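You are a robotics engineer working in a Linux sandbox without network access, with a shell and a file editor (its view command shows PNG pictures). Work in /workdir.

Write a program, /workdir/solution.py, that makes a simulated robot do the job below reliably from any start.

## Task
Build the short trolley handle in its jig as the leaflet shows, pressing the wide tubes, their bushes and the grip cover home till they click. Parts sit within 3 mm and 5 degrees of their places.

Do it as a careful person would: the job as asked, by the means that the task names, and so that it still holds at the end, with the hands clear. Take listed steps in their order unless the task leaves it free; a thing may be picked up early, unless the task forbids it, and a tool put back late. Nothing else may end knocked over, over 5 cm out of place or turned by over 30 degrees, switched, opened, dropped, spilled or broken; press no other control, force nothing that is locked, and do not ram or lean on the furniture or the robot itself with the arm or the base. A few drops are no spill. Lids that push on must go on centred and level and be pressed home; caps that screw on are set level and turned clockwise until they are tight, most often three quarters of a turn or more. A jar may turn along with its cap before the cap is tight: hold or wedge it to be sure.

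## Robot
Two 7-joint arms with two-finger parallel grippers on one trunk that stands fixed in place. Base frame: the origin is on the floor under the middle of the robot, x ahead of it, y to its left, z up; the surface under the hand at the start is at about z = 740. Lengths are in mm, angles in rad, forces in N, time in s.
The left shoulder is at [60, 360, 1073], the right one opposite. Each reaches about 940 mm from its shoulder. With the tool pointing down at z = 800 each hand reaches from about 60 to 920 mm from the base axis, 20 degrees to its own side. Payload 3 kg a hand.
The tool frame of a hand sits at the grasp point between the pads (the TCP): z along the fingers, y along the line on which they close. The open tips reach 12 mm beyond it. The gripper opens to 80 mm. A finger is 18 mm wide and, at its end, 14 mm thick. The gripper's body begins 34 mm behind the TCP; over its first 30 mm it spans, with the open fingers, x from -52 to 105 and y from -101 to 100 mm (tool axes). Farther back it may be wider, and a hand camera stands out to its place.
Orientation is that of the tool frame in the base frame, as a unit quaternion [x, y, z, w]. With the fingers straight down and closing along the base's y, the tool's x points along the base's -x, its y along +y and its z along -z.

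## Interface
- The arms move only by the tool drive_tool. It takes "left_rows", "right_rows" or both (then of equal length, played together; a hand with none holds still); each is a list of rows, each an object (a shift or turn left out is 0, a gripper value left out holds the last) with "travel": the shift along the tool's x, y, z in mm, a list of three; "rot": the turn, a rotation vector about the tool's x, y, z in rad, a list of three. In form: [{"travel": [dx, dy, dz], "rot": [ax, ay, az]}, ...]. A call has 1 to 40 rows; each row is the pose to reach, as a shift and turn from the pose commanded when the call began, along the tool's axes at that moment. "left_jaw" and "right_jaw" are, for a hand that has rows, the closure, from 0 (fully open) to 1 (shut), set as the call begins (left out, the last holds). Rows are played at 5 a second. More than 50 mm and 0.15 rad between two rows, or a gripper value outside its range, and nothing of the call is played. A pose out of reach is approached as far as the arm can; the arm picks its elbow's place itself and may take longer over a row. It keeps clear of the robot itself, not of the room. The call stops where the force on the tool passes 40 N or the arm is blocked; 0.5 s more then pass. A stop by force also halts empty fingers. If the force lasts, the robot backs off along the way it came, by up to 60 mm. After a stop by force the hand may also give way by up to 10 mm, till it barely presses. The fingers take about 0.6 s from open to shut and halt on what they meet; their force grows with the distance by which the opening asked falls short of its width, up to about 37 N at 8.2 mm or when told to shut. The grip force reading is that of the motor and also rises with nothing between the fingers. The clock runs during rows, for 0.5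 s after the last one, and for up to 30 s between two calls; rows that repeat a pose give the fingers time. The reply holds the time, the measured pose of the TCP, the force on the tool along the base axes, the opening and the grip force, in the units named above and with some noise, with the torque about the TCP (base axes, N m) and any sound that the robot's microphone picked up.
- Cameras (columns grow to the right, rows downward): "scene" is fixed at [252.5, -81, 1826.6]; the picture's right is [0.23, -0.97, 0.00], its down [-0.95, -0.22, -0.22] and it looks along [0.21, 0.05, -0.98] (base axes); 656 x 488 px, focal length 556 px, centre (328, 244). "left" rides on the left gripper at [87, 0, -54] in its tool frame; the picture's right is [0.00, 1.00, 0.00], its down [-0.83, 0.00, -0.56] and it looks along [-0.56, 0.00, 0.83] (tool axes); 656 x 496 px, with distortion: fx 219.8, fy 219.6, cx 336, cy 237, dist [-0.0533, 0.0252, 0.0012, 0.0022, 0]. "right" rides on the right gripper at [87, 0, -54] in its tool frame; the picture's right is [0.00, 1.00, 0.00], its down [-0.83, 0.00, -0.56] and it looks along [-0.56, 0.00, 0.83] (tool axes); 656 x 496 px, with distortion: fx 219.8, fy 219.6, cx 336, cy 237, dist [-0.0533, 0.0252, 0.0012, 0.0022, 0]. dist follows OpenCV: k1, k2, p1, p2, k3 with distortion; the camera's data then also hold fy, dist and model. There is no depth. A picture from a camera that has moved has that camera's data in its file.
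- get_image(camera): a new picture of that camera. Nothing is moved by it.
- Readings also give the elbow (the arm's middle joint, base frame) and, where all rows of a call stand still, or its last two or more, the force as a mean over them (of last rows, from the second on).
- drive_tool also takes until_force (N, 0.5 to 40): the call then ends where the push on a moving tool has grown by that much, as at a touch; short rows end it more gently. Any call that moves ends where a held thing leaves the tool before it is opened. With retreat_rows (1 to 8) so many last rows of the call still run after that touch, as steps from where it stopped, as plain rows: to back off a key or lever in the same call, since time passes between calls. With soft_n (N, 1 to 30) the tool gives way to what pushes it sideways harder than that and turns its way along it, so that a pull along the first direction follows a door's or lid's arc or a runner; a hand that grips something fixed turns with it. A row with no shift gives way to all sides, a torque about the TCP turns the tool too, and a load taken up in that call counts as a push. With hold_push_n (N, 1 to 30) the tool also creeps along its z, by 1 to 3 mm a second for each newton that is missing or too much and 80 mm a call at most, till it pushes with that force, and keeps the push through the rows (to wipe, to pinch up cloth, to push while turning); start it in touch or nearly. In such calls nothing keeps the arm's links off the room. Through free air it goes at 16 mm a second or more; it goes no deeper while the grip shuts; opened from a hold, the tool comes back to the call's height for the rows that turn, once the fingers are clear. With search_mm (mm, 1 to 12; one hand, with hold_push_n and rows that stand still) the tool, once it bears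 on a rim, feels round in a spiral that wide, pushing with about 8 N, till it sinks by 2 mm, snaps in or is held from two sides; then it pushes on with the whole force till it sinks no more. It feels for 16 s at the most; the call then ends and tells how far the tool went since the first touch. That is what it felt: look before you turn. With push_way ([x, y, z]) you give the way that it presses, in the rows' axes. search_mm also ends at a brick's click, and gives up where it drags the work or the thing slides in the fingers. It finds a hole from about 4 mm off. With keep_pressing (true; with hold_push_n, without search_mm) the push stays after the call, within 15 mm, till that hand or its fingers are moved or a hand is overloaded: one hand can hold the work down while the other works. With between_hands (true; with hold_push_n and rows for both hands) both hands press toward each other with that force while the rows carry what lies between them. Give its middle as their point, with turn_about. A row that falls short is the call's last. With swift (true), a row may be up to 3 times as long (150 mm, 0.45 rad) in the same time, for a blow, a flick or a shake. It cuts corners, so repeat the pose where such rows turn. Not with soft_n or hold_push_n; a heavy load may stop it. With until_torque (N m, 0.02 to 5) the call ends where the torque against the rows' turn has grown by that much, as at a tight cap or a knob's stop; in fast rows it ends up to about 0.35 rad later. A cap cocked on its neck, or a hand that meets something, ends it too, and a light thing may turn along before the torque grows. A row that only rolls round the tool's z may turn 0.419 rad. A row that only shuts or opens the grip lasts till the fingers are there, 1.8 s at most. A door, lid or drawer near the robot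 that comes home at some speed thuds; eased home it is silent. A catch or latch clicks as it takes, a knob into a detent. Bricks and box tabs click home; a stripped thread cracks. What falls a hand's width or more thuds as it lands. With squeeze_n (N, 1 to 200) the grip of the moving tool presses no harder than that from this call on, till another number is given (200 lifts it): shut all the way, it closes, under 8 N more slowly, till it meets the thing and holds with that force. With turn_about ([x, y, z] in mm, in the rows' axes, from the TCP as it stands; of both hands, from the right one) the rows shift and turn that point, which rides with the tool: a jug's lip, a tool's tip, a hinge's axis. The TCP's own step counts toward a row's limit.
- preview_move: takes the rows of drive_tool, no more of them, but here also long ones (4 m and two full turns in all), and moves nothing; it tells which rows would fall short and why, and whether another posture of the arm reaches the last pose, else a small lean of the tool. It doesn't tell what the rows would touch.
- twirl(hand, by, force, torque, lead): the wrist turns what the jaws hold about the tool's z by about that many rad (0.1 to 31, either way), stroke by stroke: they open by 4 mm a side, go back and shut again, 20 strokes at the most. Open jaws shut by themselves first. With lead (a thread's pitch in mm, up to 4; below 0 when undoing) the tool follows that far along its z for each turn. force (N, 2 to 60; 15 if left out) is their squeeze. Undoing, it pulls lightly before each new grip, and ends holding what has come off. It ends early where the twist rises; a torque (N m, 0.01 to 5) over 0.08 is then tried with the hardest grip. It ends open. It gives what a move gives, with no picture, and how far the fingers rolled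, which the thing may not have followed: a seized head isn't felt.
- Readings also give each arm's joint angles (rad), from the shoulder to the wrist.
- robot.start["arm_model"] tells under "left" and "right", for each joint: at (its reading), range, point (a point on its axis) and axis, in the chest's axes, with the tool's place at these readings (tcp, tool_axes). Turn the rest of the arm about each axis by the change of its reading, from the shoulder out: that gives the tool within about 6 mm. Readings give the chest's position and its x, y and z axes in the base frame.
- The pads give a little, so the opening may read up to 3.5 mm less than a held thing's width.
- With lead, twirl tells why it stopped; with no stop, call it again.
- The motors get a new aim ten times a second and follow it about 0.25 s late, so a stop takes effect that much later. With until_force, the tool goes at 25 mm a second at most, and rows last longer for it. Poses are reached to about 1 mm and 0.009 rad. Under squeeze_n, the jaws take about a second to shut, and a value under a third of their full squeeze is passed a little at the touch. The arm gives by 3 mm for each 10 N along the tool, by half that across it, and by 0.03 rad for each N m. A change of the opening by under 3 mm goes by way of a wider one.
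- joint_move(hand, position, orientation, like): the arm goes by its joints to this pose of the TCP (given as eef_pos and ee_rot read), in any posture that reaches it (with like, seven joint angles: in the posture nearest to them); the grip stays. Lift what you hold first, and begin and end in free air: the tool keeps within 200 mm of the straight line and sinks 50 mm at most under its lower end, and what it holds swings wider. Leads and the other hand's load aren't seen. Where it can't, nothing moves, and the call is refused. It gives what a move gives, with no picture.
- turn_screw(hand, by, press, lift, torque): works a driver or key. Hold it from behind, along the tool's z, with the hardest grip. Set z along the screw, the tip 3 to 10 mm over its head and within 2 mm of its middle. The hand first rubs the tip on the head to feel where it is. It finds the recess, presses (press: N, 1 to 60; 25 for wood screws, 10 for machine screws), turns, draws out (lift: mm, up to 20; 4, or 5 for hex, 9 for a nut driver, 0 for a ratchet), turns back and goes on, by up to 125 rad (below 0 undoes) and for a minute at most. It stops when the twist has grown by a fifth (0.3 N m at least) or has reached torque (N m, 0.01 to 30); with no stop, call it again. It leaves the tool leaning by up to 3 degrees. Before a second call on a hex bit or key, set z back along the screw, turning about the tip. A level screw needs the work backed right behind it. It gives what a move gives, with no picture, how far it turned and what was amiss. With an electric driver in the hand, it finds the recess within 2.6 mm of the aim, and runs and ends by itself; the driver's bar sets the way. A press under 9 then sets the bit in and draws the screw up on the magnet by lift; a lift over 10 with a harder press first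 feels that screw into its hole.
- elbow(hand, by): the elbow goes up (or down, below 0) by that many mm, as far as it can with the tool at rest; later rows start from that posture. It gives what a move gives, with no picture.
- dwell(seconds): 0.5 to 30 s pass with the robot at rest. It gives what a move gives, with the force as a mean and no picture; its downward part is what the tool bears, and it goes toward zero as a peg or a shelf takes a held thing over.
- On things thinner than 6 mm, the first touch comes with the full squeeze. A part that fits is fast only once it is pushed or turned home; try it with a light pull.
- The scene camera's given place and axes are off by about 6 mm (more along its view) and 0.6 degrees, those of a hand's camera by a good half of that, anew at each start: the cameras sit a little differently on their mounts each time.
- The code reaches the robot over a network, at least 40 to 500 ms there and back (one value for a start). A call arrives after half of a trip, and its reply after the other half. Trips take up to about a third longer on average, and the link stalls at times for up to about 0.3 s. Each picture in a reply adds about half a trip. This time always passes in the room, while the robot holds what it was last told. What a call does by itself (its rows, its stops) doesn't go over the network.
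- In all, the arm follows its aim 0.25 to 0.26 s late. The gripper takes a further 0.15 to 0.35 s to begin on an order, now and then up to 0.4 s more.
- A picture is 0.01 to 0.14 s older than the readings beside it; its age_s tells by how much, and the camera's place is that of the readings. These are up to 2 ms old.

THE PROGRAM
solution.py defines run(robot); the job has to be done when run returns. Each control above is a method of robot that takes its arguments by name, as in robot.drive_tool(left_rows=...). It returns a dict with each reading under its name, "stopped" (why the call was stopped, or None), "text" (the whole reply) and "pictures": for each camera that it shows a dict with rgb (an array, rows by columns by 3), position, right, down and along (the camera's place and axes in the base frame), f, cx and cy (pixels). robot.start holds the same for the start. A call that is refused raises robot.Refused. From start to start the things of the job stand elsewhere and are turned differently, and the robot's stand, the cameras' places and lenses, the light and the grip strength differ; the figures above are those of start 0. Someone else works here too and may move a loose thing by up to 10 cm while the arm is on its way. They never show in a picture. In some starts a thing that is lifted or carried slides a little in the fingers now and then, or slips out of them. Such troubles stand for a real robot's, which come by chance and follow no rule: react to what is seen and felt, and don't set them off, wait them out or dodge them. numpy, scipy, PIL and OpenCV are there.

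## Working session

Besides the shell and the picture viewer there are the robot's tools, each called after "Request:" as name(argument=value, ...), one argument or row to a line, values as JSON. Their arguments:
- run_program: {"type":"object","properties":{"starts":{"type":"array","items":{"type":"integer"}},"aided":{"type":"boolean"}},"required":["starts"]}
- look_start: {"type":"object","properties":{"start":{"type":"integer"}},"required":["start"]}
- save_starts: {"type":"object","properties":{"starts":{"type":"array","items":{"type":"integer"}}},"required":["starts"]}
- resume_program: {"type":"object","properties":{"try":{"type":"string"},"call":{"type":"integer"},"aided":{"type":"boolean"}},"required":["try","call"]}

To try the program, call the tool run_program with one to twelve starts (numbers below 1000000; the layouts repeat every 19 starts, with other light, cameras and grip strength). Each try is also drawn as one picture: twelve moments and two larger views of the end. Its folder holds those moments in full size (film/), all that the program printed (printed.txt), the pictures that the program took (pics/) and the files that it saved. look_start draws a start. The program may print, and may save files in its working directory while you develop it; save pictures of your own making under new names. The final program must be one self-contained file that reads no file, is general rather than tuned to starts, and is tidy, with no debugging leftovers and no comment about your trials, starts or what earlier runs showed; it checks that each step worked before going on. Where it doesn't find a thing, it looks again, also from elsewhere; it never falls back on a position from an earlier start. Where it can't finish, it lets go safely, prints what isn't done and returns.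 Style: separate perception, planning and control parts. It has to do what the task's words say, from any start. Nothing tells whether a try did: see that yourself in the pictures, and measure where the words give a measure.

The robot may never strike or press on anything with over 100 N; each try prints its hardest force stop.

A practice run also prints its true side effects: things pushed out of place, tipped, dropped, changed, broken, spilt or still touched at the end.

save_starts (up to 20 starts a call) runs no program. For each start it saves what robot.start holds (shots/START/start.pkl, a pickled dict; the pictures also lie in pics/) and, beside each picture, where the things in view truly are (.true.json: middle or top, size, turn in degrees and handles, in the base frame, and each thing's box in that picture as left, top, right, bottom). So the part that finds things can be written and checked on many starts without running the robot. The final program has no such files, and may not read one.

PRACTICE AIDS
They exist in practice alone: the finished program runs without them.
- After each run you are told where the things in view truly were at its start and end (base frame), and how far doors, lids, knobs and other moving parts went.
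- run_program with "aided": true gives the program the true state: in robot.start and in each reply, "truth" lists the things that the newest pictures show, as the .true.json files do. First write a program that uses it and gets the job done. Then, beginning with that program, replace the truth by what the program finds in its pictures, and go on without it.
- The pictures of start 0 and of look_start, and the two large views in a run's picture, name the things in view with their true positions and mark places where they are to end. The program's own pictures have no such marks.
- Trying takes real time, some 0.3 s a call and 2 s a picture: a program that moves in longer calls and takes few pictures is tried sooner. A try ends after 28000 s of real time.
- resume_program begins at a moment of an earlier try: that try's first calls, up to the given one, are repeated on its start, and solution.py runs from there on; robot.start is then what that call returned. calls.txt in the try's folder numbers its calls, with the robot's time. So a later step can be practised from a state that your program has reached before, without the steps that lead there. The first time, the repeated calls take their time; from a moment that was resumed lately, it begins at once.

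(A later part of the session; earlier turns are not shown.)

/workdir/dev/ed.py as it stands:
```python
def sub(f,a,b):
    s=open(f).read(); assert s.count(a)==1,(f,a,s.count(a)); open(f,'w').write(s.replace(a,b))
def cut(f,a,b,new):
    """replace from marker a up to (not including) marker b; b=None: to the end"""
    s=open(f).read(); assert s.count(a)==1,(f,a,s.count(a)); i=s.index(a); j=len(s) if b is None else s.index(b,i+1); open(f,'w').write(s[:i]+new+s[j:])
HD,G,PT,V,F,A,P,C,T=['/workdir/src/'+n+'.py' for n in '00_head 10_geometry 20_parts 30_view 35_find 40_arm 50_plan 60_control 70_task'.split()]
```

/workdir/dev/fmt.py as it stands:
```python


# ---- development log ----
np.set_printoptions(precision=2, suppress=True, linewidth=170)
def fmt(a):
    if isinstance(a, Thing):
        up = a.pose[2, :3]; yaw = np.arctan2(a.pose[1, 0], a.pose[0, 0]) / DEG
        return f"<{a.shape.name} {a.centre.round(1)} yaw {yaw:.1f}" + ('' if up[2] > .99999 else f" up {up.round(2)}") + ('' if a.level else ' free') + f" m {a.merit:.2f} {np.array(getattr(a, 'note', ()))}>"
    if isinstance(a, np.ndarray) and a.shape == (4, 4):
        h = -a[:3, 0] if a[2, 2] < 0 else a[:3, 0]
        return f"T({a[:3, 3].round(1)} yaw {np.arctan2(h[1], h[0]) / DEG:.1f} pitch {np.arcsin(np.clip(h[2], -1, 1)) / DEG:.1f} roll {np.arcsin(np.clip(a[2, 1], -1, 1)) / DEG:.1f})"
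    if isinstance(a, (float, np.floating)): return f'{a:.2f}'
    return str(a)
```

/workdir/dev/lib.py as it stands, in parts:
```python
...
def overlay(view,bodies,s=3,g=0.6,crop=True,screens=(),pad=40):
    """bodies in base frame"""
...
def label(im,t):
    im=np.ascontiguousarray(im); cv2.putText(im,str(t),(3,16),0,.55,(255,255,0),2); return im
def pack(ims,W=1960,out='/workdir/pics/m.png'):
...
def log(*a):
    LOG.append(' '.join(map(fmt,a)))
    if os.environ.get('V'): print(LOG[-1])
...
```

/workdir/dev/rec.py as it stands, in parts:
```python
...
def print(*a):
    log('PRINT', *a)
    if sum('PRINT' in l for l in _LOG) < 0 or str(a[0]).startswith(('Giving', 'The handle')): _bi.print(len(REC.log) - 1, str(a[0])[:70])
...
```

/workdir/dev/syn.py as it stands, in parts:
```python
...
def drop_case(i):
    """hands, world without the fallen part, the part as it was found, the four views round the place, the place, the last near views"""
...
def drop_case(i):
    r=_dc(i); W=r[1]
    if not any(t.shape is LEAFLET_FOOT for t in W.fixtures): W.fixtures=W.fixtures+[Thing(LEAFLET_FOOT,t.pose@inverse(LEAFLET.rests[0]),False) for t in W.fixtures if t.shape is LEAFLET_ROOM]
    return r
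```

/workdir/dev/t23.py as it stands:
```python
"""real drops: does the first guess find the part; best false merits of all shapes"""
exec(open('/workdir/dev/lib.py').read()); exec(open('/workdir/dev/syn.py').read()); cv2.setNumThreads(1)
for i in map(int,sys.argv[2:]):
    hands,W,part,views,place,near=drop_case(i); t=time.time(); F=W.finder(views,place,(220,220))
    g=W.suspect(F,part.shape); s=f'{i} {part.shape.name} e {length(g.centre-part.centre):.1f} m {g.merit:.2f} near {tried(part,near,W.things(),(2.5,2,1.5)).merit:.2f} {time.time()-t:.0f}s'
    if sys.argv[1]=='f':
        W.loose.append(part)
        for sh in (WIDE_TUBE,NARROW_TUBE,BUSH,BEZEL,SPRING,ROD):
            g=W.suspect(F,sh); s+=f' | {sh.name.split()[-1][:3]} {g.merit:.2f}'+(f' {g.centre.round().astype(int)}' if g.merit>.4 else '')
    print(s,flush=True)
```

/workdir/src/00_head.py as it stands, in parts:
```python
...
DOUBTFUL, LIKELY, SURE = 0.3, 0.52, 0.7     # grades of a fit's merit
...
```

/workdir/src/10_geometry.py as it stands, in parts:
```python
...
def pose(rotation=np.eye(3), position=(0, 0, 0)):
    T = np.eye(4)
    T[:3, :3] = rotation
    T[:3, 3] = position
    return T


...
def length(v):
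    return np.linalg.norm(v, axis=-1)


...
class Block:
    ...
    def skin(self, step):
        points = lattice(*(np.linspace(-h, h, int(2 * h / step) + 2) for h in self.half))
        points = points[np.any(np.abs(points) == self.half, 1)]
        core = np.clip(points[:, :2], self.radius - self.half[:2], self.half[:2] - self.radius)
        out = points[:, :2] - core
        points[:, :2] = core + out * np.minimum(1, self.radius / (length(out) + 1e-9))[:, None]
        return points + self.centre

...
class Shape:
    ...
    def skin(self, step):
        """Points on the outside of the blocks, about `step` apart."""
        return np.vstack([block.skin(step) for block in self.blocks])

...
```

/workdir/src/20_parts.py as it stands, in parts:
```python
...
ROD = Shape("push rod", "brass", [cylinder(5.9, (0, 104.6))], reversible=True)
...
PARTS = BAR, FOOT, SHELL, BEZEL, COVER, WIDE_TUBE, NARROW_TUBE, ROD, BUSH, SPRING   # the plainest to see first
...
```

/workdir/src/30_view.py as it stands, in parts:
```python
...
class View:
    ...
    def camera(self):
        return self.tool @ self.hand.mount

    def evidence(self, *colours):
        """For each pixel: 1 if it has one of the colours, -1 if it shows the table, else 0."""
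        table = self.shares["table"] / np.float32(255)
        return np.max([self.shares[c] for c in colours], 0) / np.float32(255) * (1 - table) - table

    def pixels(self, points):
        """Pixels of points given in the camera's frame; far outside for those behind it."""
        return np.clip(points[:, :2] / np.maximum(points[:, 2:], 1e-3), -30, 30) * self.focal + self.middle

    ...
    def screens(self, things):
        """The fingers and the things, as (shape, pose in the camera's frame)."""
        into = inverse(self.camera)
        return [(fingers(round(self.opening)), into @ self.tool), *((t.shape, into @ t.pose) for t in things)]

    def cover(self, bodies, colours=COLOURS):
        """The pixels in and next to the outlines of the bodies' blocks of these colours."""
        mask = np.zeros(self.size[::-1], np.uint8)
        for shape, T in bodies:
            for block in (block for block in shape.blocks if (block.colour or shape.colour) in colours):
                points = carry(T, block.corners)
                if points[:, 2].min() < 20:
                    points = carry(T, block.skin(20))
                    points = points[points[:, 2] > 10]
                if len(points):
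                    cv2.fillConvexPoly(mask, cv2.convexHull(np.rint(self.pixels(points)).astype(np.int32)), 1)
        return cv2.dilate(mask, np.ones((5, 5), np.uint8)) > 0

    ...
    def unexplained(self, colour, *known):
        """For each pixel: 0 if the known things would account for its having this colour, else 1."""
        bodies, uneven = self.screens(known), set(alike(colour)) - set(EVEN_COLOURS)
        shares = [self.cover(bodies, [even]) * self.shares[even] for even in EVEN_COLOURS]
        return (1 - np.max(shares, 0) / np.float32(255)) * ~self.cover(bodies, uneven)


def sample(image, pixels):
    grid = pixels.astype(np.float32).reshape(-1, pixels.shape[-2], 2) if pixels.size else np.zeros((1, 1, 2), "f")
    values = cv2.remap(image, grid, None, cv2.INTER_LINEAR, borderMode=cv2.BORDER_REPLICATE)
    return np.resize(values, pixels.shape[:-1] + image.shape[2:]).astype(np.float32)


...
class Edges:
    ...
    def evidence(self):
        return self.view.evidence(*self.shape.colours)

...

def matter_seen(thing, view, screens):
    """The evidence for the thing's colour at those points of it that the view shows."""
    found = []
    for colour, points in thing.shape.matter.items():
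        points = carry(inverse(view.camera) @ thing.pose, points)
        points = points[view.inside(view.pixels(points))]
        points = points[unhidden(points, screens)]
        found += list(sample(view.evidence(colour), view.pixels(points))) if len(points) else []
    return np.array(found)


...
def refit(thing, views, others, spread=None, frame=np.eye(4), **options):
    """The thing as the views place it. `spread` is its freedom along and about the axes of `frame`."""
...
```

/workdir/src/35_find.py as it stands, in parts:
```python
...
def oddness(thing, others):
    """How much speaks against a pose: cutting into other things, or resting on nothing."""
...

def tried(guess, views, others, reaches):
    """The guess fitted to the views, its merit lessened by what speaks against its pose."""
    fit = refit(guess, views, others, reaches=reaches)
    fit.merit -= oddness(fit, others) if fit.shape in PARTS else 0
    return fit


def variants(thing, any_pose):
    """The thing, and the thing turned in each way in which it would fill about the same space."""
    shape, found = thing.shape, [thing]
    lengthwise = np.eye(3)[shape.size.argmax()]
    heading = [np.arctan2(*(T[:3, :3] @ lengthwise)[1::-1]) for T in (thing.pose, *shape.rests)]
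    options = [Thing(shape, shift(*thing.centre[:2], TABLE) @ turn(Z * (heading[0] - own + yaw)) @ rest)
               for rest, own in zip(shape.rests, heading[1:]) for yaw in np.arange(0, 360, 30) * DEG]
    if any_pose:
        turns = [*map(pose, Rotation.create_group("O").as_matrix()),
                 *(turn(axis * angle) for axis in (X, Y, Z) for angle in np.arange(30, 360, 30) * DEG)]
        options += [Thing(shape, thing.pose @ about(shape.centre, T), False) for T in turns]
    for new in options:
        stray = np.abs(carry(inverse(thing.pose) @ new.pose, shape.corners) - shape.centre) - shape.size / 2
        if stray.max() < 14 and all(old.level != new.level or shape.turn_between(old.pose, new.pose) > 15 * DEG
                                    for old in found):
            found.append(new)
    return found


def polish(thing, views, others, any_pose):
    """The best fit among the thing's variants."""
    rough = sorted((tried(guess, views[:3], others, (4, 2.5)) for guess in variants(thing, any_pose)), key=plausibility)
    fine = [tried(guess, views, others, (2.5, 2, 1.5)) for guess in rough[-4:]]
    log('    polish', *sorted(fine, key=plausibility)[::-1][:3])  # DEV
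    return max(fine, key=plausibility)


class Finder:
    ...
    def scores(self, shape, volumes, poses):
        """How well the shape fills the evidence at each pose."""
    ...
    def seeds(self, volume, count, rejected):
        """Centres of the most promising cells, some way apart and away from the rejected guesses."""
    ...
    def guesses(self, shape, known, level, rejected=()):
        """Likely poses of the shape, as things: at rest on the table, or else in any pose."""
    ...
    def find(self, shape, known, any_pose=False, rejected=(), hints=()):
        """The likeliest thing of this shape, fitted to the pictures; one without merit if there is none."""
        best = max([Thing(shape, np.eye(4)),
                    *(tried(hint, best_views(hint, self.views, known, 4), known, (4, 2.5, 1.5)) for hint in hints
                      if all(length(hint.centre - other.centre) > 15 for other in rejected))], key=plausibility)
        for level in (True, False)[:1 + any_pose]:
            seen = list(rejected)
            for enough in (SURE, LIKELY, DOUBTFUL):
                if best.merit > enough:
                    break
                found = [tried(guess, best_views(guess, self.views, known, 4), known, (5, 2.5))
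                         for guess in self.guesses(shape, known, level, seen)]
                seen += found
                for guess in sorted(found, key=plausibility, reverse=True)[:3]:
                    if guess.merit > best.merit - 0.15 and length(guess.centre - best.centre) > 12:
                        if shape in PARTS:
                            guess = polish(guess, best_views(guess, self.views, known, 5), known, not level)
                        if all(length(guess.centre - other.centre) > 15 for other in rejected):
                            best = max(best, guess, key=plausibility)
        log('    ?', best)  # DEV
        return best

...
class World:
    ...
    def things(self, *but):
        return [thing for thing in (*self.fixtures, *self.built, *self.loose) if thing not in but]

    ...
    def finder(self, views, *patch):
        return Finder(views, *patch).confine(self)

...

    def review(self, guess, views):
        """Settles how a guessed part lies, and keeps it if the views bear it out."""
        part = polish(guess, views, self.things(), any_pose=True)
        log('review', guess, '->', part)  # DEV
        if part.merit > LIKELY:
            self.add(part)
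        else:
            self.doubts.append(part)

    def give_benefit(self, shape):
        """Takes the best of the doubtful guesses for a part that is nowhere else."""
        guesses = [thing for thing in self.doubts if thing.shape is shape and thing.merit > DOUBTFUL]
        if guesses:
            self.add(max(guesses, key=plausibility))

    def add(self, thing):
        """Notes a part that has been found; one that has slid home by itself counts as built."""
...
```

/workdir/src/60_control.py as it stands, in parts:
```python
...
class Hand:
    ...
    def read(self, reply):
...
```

View /workdir/pics/m.png

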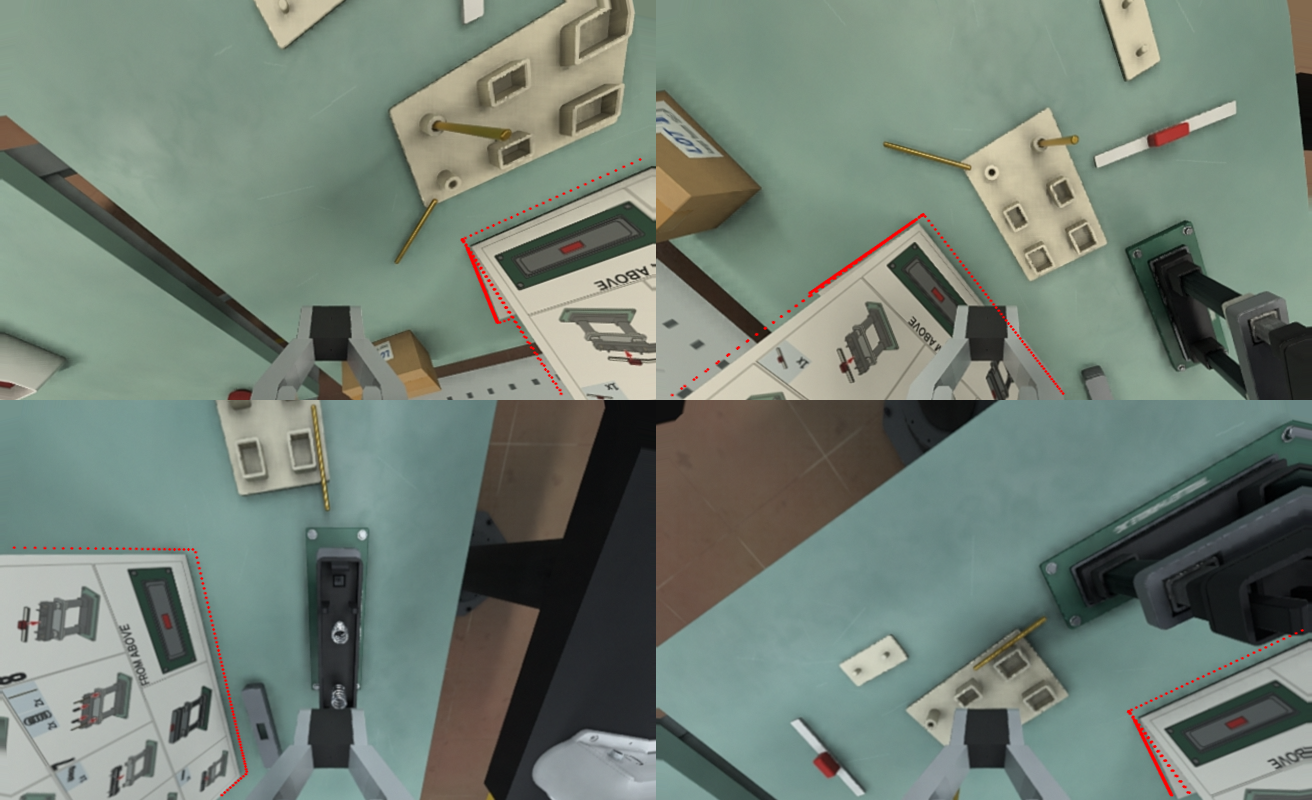

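```bash
cd /workdir; python - <<'E'
exec(open('dev/ed.py').read())
cut(F,'def tried(','def variants','''def disguise(thing, views, others):
    """The share of the thing that is seen against others of much the same colour."""
    seen = [matter_seen(thing, view, view.screens(others), view.unexplained(thing.shape.colour, *others))
            for view in views]
    return sum(np.sum(1 - some) for some in seen) / (sum(map(len, seen)) + 1)


def tried(guess, views, others, reaches):
    """The guess fitted to the views, its merit lessened by what speaks against it."""
    fit = refit(guess, views, others, reaches=reaches)
    if fit.shape in PARTS:
        fit.merit -= oddness(fit, others) + 0.4 * disguise(fit, views, others) ** 2
    return fit


''')
sub(V,'''def matter_seen(thing, view, screens):
    """The evidence for the thing's colour at those points of it that the view shows."""''','''def matter_seen(thing, view, screens, image=None):
    """The evidence for the thing's colour, or else the image, at those points of it that the view shows."""''')
sub(V,'''        found += list(sample(view.evidence(colour), view.pixels(points))) if len(points) else []
''','''        if len(points):
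            found += list(sample(view.evidence(colour) if image is None else image, view.pixels(points)))
''')
E
cat > dev/t24.py <<'E'
exec(open('/workdir/dev/lib.py').read()); exec(open('/workdir/dev/syn.py').read())
for i in (3,7):
    hands,W,part,views,place,near=drop_case(i); F=W.finder(views,place,(220,220)); print('true',fmt(part),fmt(tried(part,views,W.things(),(2.5,1.5))))
    vol={'brass':F.evidence('brass',W.things(),240)}; print(F.scores(ROD,vol,part.pose[None]))
    S=F.seeds(vol['brass'],60,()); print(len(S),np.sort(cKDTree(part.skin(2)).query(S)[0]).round())
    for g in F.guesses(ROD,W.things(),False): print(fmt(g),fmt(tried(g,views,W.things(),(5,2.5))))
    print([ (len(matter_seen(part,v,v.screens(W.things()))),v.camera[:3,3].round()) for v in views])
E
python dev/t24.py
```

```text
true <push rod [ 740.  -306.1  746.4] yaw 45.4 up [ 0.   1.  -0.1] free m 0.86 []> <push rod [ 740.4 -305.8  746.9] yaw 45.7 up [ 0.01  1.   -0.09] free m 0.84 [0.96 0.   0.73]>
[0.83]
60 [  0.   1.   1.   1.   1.   1.   1.   2.   2.   2.   2.   2.   2.   2. 127. 127. 127. 128. 128. 131. 133. 136. 137. 137. 137. 137. 138. 138. 138. 139. 139. 139. 140.
 140. 140. 140. 141. 141. 143. 143. 145. 147. 148. 151. 151. 154. 154. 154. 154. 156. 159. 161. 161. 166. 171. 171. 181. 189. 196. 209.]
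<push rod [ 739.3 -305.1  747.6] yaw -123.8 up [ 0.86 -0.5  -0.1 ] free m 0.86 []> <push rod [ 740.4 -305.6  747. ] yaw -125.2 up [ 0.87 -0.49 -0.09] free m 0.85 [0.97 0.   0.73]>
<push rod [ 740.4 -306.2  746.4] yaw -146.3 up [-0.84  0.53  0.11] free m 0.83 []> <push rod [ 740.4 -305.6  747.1] yaw -143.6 up [-0.86  0.5   0.09] free m 0.85 [0.96 0.   0.73]>
<push rod [ 741.4 -306.5  747.8] yaw -133.9 up [0.28 0.96 0.08] free m 0.83 []> <push rod [ 740.4 -305.6  747.1] yaw -133.0 up [0.25 0.96 0.1 ] free m 0.84 [0.95 0.   0.73]>
<push rod [ 718.8 -285.6  750.7] yaw 49.8 up [-0.46 -0.88  0.11] free m 0.63 []> <push rod [ 721.  -286.8  749.4] yaw 48.5 up [-0.48 -0.88  0.08] free m 0.52 [0.81 0.03 0.65]>
<push rod [ 717.7 -283.9  750.8] yaw -86.9 up [ 0.99 -0.11 -0.12] free m 0.57 []> <push rod [ 719.7 -285.4  749.6] yaw -95.4 up [ 0.99 -0.1  -0.08] free m 0.54 [0.8  0.03 0.65]>
<push rod [ 716.2 -283.7  751.7] yaw 54.5 up [-0.67  0.73 -0.13] free m 0.54 []> <push rod [ 719.8 -285.5  749.6] yaw 50.5 up [-0.7   0.71 -0.08] free m 0.53 [0.78 0.03 0.65]>
[(120, array([ 678., -108.,  981.])), (120, array([ 557., -316.,  979.])), (120, array([ 677., -264., 1020.])), (120, array([ 810., -183.,  981.]))]
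true <push rod [ 610.7 -325.8  759.3] yaw 173.5 up [0.82 0.48 0.33] free m 0.87 []> <push rod [ 610.3 -326.6  759.4] yaw 173.7 up [0.82 0.48 0.33] free m 0.39 [0.33 0.06 0.51]>
[0.2]
60 [  1.   1.   1.   2.   3.   3.  13.  14.  21.  21.  27.  62.  78. 125. 130. 131. 131. 134. 134. 135. 135. 136. 136. 137. 138. 139. 142. 143. 143. 144. 146. 148. 148.
 148. 149. 149. 151. 152. 154. 157. 164. 165. 169. 171. 174. 174. 177. 183. 197. 198. 199. 199. 204. 216. 216. 221. 225. 226. 234. 234.]
<push rod [ 823.6 -251.9  883. ] yaw -163.7 up [-0.85 -0.34 -0.4 ] free m 0.37 []> <push rod [ 822.5 -252.5  881.1] yaw -158.3 up [-0.88 -0.34 -0.34] free m -0.21 [0.38 0.12 0.13]>
<push rod [ 830.3 -254.3  880.2] yaw -92.7 up [ 0.71 -0.59 -0.38] free m 0.37 []> <push rod [ 828.5 -251.5  877. ] yaw -92.2 up [ 0.71 -0.61 -0.36] free m -0.20 [0.37 0.09 0.12]>
<push rod [ 835.5 -256.9  878.2] yaw 24.4 up [ 0.83  0.39 -0.39] free m 0.36 []> <push rod [ 836.  -256.   876.6] yaw 24.8 up [ 0.84  0.37 -0.4 ] free m -0.20 [0.43 0.15 0.13]>
<push rod [ 618.8 -305.6  782.8] yaw 125.4 up [ 0.11  0.89 -0.45] free m 0.33 []> <push rod [ 619.5 -305.3  783.4] yaw 127.5 up [ 0.13  0.9  -0.41] free m 0.25 [0.34 0.11 0.37]>
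<push rod [ 607.2 -315.7  791. ] yaw -73.3 up [-0.67  0.62  0.41] free m 0.32 []> <push rod [ 604.8 -317.9  792.1] yaw -73.4 up [-0.66  0.62  0.42] free m 0.30 [0.34 0.08 0.36]>
<push rod [ 618.2 -305.9  784.1] yaw -51.4 up [-0.1  -0.9  -0.43] free m 0.32 []> <push rod [ 619.4 -305.3  783.5] yaw -51.6 up [-0.1  -0.91 -0.41] free m 0.26 [0.35 0.11 0.37]>
[(120, array([ 681., -362., 1007.])), (120, array([ 495., -294.,  980.])), (120, array([ 630., -410.,  992.])), (120, array([ 632., -145.,  981.]))]
```

```bash
cd /workdir; python - <<'E'
exec(open('dev/ed.py').read())
sub(F,'''                    if guess.merit > best.merit - 0.15 and length(guess.centre - best.centre) > 12:
''','''                    if guess.merit > best.merit + (0.03 if length(guess.centre - best.centre) < 12 else -0.15):
''')
E
cat > dev/t24.py <<'E'
exec(open('/workdir/dev/lib.py').read()); exec(open('/workdir/dev/syn.py').read())
hands,W,part,views,place,near=drop_case(7)
pack([label(overlay(v,[(ROD,part.pose)],s=2,g=1,pad=110),v.call) for v in views+near[:1]])
E
python dev/t24.py
```

```text
(no output)
```

View /workdir/pics/m.png

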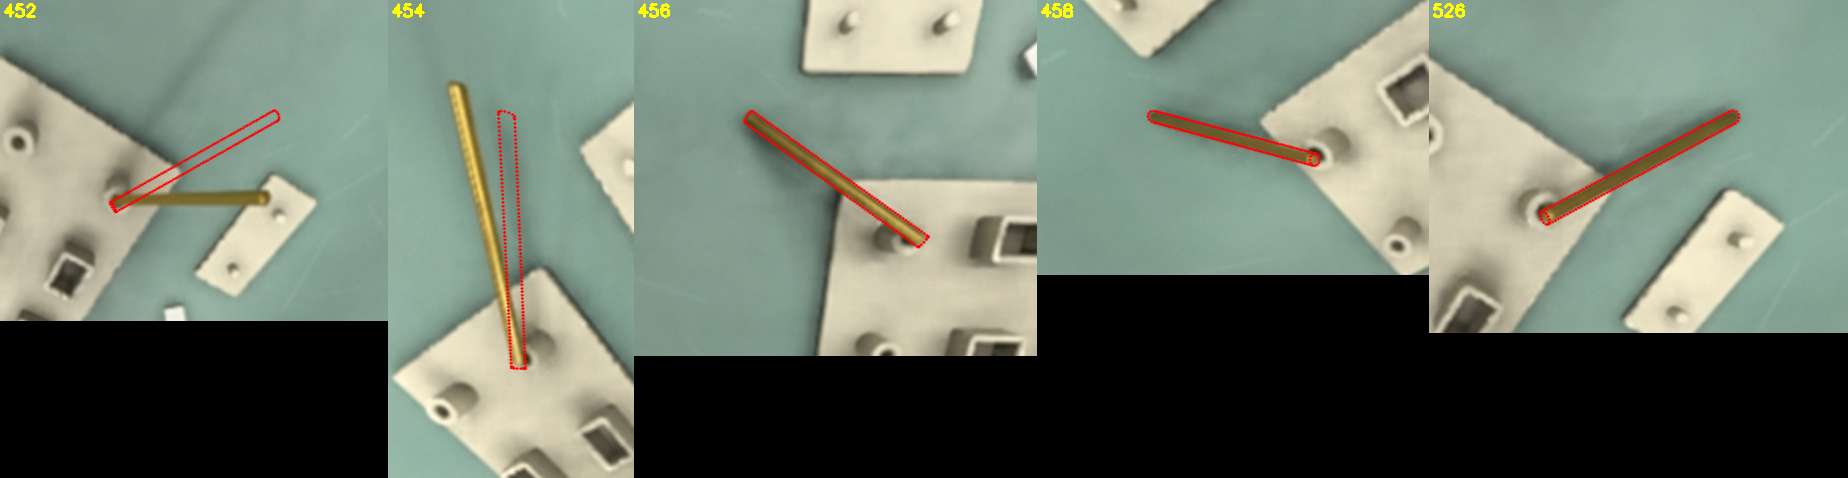

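```bash
cd /workdir; python - <<'E'
exec(open('dev/ed.py').read())
cut(F,'    def review(self','    def give_benefit','''    def review(self, guess, views):
        """Settles how a guessed part lies, and keeps it, or one close by, if the near views bear it out."""
        best = part = polish(guess, views, self.things(), any_pose=True)
        if part.merit < SURE:
            other = self.finder(views, guess.centre, (100, 100)).find(guess.shape, self.things(), True)
            best = other if other.merit > part.merit + 0.08 else part
        log('review', guess, '->', part, best)  # DEV
        if best.merit > LIKELY:
            self.add(best)
        else:
            self.doubts.append(part)

''')
sub('dev/t23.py',"    if sys.argv[1]=='f':\n        W.loose.append(part)\n","    if sys.argv[1] in 'fn':\n        W.loose.append(part)\n        if sys.argv[1]=='n': F=W.finder(near,part.centre,(150,150))\n")
E
(python dev/t23.py f 0 1 2 3 4 5 > /tmp/a &  python dev/t23.py f 6 7 8 9 10 11 12 > /tmp/b; wait; cat /tmp/a /tmp/b);  (python dev/t23.py n 0 1 2 3 4 5 > /tmp/a &  python dev/t23.py n 6 7 8 9 10 11 12 > /tmp/b; wait; cat /tmp/a /tmp/b | cut -d'|' -f2-)
```

```text
0 push rod e 1.2 m 0.71 near 0.72 2s | tub 0.41 [349  41 780] | tub 0.43 [349 -51 800] | bus 0.27 | bez 0.00 | spr 0.37 | rod 0.22
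1 return spring e 0.8 m 0.59 near 0.61 1s | tub 0.33 | tub 0.14 | bus 0.00 | bez 0.00 | spr 0.24 | rod 0.00
2 push rod e 0.5 m 0.85 near 0.88 0s | tub 0.00 | tub 0.00 | bus 0.00 | bez 0.00 | spr 0.00 | rod 0.14
3 push rod e 0.7 m 0.85 near 0.86 2s | tub 0.46 [574 -51 909] | tub 0.00 | bus 0.00 | bez 0.00 | spr 0.00 | rod 0.27
4 grip cover e 0.3 m 0.77 near 0.77 1s | tub 0.36 | tub 0.29 | bus 0.00 | bez 0.00 | spr 0.21 | rod 0.26
5 narrow tube e 0.7 m 0.73 near 0.66 4s | tub 0.00 | tub 0.14 | bus 0.20 | bez 0.00 | spr 0.19 | rod 0.14
6 return spring e 2.3 m 0.59 near 0.54 3s | tub 0.15 | tub 0.22 | bus 0.00 | bez 0.00 | spr 0.09 | rod 0.00
7 push rod e 34.6 m 0.29 near 0.87 3s | tub 0.00 | tub 0.15 | bus 0.00 | bez 0.00 | spr 0.00 | rod 0.00
8 top bezel e 0.3 m 0.79 near 0.78 1s | tub 0.35 | tub 0.41 [715 383 747] | bus 0.00 | bez 0.00 | spr 0.26 | rod 0.20
9 grip shell e 0.3 m 0.77 near 0.71 2s | tub 0.32 | tub 0.32 | bus 0.00 | bez 0.00 | spr 0.24 | rod 0.00
10 grip cover e 0.3 m 0.79 near 0.74 1s | tub 0.35 | tub 0.37 | bus 0.00 | bez 0.00 | spr 0.19 | rod 0.47 [559 170 890]
11 grip shell e 0.5 m 0.60 near 0.61 3s | tub 0.37 | tub 0.16 | bus 0.00 | bez 0.00 | spr 0.30 | rod 0.00
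12 push rod e 1.1 m 0.82 near 0.84 1s | tub 0.32 | tub 0.29 | bus 0.13 | bez 0.00 | spr 0.15 | rod 0.00
 tub 0.24 | tub 0.17 | bus 0.00 | bez 0.00 | spr 0.56 [697 168 746] | rod 0.00
 tub 0.40 | tub 0.10 | bus 0.00 | bez 0.00 | spr 0.28 | rod 0.00
 tub 0.34 | tub 0.00 | bus 0.00 | bez 0.00 | spr 0.12 | rod 0.00
 tub 0.00 | tub 0.22 | bus 0.19 | bez 0.00 | spr 0.00 | rod 0.27
 tub 0.29 | tub 0.27 | bus 0.00 | bez 0.00 | spr 0.12 | rod 0.36
 tub 0.00 | tub 0.00 | bus 0.22 | bez 0.00 | spr 0.00 | rod 0.11
 tub 0.00 | tub 0.17 | bus 0.00 | bez 0.00 | spr 0.06 | rod 0.00
 tub 0.00 | tub 0.00 | bus 0.12 | bez 0.00 | spr 0.00 | rod 0.12
 tub 0.00 | tub 0.43 [ 628 -185  809] | bus 0.00 | bez 0.00 | spr 0.00 | rod 0.00
 tub 0.36 | tub 0.36 | bus 0.00 | bez 0.00 | spr 0.08 | rod 0.00
 tub 0.40 [703 371 754] | tub 0.29 | bus 0.19 | bez 0.00 | spr 0.00 | rod 0.00
 tub 0.42 [814 253 754] | tub 0.00 | bus 0.00 | bez 0.00 | spr 0.09 | rod 0.00
 tub 0.31 | tub 0.23 | bus 0.00 | bez 0.00 | spr 0.00 | rod 0.00
```

```bash
cd /workdir; ls; ls dev keep src; wc -l src/*; diff -r src keep/src_029
```

```text
__pycache__
dev
keep
lay.py
pics
runs
shots
solution.py
src
start0
dev:
base.py
build.sh
cam.py
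ctl.py
dims.py
drops.py
drops2.py
e1.py
e10.py
e11.py
e12.py
e2.py
e3.py
e4.py
e5.py
e6.py
e7.py
e8.py
e9.py
ed.py
fmt.py
inhand.py
inner.py
jt.py
laymap.py
lib.py
mont.py
p1.py
pics.py
rec.py
s.sh
sum.py
syn.py
t1.py
t10.py
t11.py
t12.py
t13.py
t14.py
t15.py
t16.py
t17.py
t18.py
t18.sh
t19.py
t2.py
t20.py
t21.py
t22.py
t23.py
t24.py
t25.py
t3.py
t4.py
t5.py
t6.py
t7.py
t8.py
t9.py
truth.py
x1.py

keep:
cal0.pkl
col.pkl
fit1.pkl
fit2.pkl
geo
mount3.pkl
r10
r11
r13
r14
r8
r9
solution_029.py
src_018
src_021
src_023
src_024
src_025
src_026
src_029
sv

src:
00_head.py
10_geometry.py
20_parts.py
30_view.py
35_find.py
40_arm.py
50_plan.py
60_control.py
70_task.py
    51 src/00_head.py
   247 src/10_geometry.py
   113 src/20_parts.py
   331 src/30_view.py
   460 src/35_find.py
   109 src/40_arm.py
   523 src/50_plan.py
   149 src/60_control.py
   388 src/70_task.py
  2371 total
diff -r src/10_geometry.py keep/src_029/10_geometry.py
196,201d195
<     def core(self):
<         """Points, close together, well within the matter."""
<         points = lattice(*(np.arange(low + 1, high, 2.5) for low, high in zip(self.low, self.high)))
<         return points[self.holds(points, -0.9) >= 0]
< 
<     @cached_property
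diff -r src/20_parts.py keep/src_029/20_parts.py
66d65
< LEAFLET_FOOT = Shape("leaflet's foot", "white", [Block((430, 200), (0, 3), at=(0, 100))])
diff -r src/30_view.py keep/src_029/30_view.py
21d20
< EVEN_COLOURS = "green", "black", "gloss", "grey", "beige"       # against which another part shows
26,32d24
< def alike(colour):
<     """The colours that can be taken for this one."""
<     own = np.array(COLOURS[colour])
<     return [name for name, other in COLOURS.items() if colour == "coil"
<             or np.all(np.minimum(own, other)[:, 1] + COLOUR_BLUR / 2 > np.maximum(own, other)[:, 0])]
< 
< 
116c108
<             for block in (block for block in shape.blocks if (block.colour or shape.colour) in colours):
---
>             for block in shape.blocks:
121c113
<                 if len(points):
---
>                 if len(points) and (block.colour or shape.colour) in colours:
125,131d116
<     @lru_cache(8)
<     def unexplained(self, colour, *known):
<         """For each pixel: 0 if the known things would account for its having this colour, else 1."""
<         bodies, uneven = self.screens(known), set(alike(colour)) - set(EVEN_COLOURS)
<         shares = [self.cover(bodies, [even]) * self.shares[even] for even in EVEN_COLOURS]
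<         return (1 - np.max(shares, 0) / np.float32(255)) * ~self.cover(bodies, uneven)
< 
270,271c255,256
< def matter_seen(thing, view, screens, image=None):
<     """The evidence for the thing's colour, or else the image, at those points of it that the view shows."""
---
> def matter_seen(thing, view, screens):
>     """The evidence for the thing's colour at those points of it that the view shows."""
277,278c262
<         if len(points):
<             found += list(sample(view.evidence(colour) if image is None else image, view.pixels(points)))
---
>         found += list(sample(view.evidence(colour), view.pixels(points))) if len(points) else []
diff -r src/35_find.py keep/src_029/35_find.py
6a7,13
> def alike(colour):
>     """The colours that can be taken for this one."""
>     own = np.array(COLOURS[colour])
>     return [name for name, other in COLOURS.items() if colour == "coil"
>             or np.all(np.minimum(own, other)[:, 1] + COLOUR_BLUR / 2 > np.maximum(own, other)[:, 0])]
> 
> 
25,31d31
< def disguise(thing, views, others):
<     """The share of the thing that is seen against others of much the same colour."""
<     seen = [matter_seen(thing, view, view.screens(others), view.unexplained(thing.shape.colour, *others))
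<             for view in views]
<     return sum(np.sum(1 - some) for some in seen) / (sum(map(len, seen)) + 1)
< 
< 
33c33
<     """The guess fitted to the views, its merit lessened by what speaks against it."""
---
>     """The guess fitted to the views, its merit lessened by what speaks against its pose."""
35,36c35
<     if fit.shape in PARTS:
<         fit.merit -= oddness(fit, others) + 0.4 * disguise(fit, views, others) ** 2
---
>     fit.merit -= oddness(fit, others) if fit.shape in PARTS else 0
85,93d83
<     def confine(self, world):
<         """Leaves out the places beyond the arms' reach, and whatever is seen beyond the table's edge."""
<         self.allowed = (world.inland(self.places) > 0) & (length(np.abs(self.places) - SHOULDER) < 960)
<         for view, weight in zip(self.views, self.weights):
<             rays = view.rays(np.argwhere(weight)[:, ::-1]) @ view.camera[:3, :3].T
<             ends = view.camera[:3, 3] + rays * (TABLE - view.camera[2, 3]) / rays[:, 2:]
<             weight[weight > 0] *= (world.inland(ends) > 0) | view.cover(view.screens(world.built))[weight > 0]
<         return self
< 
106,112c96,99
<         """The volume of a colour's evidence, less what the known things account for, and negative within them."""
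<         volume = self.volume([np.minimum(view.evidence(colour), view.unexplained(colour, *known))
<                               for view in self.views], height)
<         for thing in known:
<             cells = np.rint((carry(thing.pose, thing.shape.core) - self.low) / self.CELL).astype(int)
<             volume[tuple(cells[np.all((cells >= 0) & (cells < volume.shape), 1)].T)] = -0.5
<         return volume
---
>         """The volume of a colour's evidence, less what the known things account for."""
>         images = [np.minimum(view.evidence(colour), ~view.cover(view.screens(known), alike(colour)))
>                   for view in self.views]
>         return self.volume(images, height)
199c186
<                     if guess.merit > best.merit + (0.03 if length(guess.centre - best.centre) < 12 else -0.15):
---
>                     if guess.merit > best.merit - 0.15 and length(guess.centre - best.centre) > 12:
313c300,303
<         return Finder(views, *patch).confine(self)
---
>         """A finder that looks for parts on the table and within the arms' reach."""
>         finder = Finder(views, *patch)
>         finder.allowed = (self.inland(finder.places) > 0) & (length(np.abs(finder.places) - SHOULDER) < 960)
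>         return finder
319,322c309,310
<         for guess in finder.guesses(LEAFLET, self.things(), True)[:1]:
<             if guess.merit > LIKELY:
<                 self.fixtures += [Thing(LEAFLET_ROOM, guess.pose, False),
<                                   Thing(LEAFLET_FOOT, guess.pose @ inverse(LEAFLET.rests[0]), False)]
---
>         self.fixtures += [Thing(LEAFLET_ROOM, guess.pose, False)
>                           for guess in finder.guesses(LEAFLET, self.things(), True)[:1] if guess.merit > LIKELY]
349,356c337,341
<         """Settles how a guessed part lies, and keeps it, or one close by, if the near views bear it out."""
<         best = part = polish(guess, views, self.things(), any_pose=True)
<         if part.merit < SURE:
<             other = self.finder(views, guess.centre, (100, 100)).find(guess.shape, self.things(), True)
<             best = other if other.merit > part.merit + 0.08 else part
<         log('review', guess, '->', part, best)  # DEV
<         if best.merit > LIKELY:
<             self.add(best)
---
>         """Settles how a guessed part lies, and keeps it if the views bear it out."""
>         part = polish(guess, views, self.things(), any_pose=True)
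>         log('review', guess, '->', part)  # DEV
>         if part.merit > LIKELY:
>             self.add(part)
```

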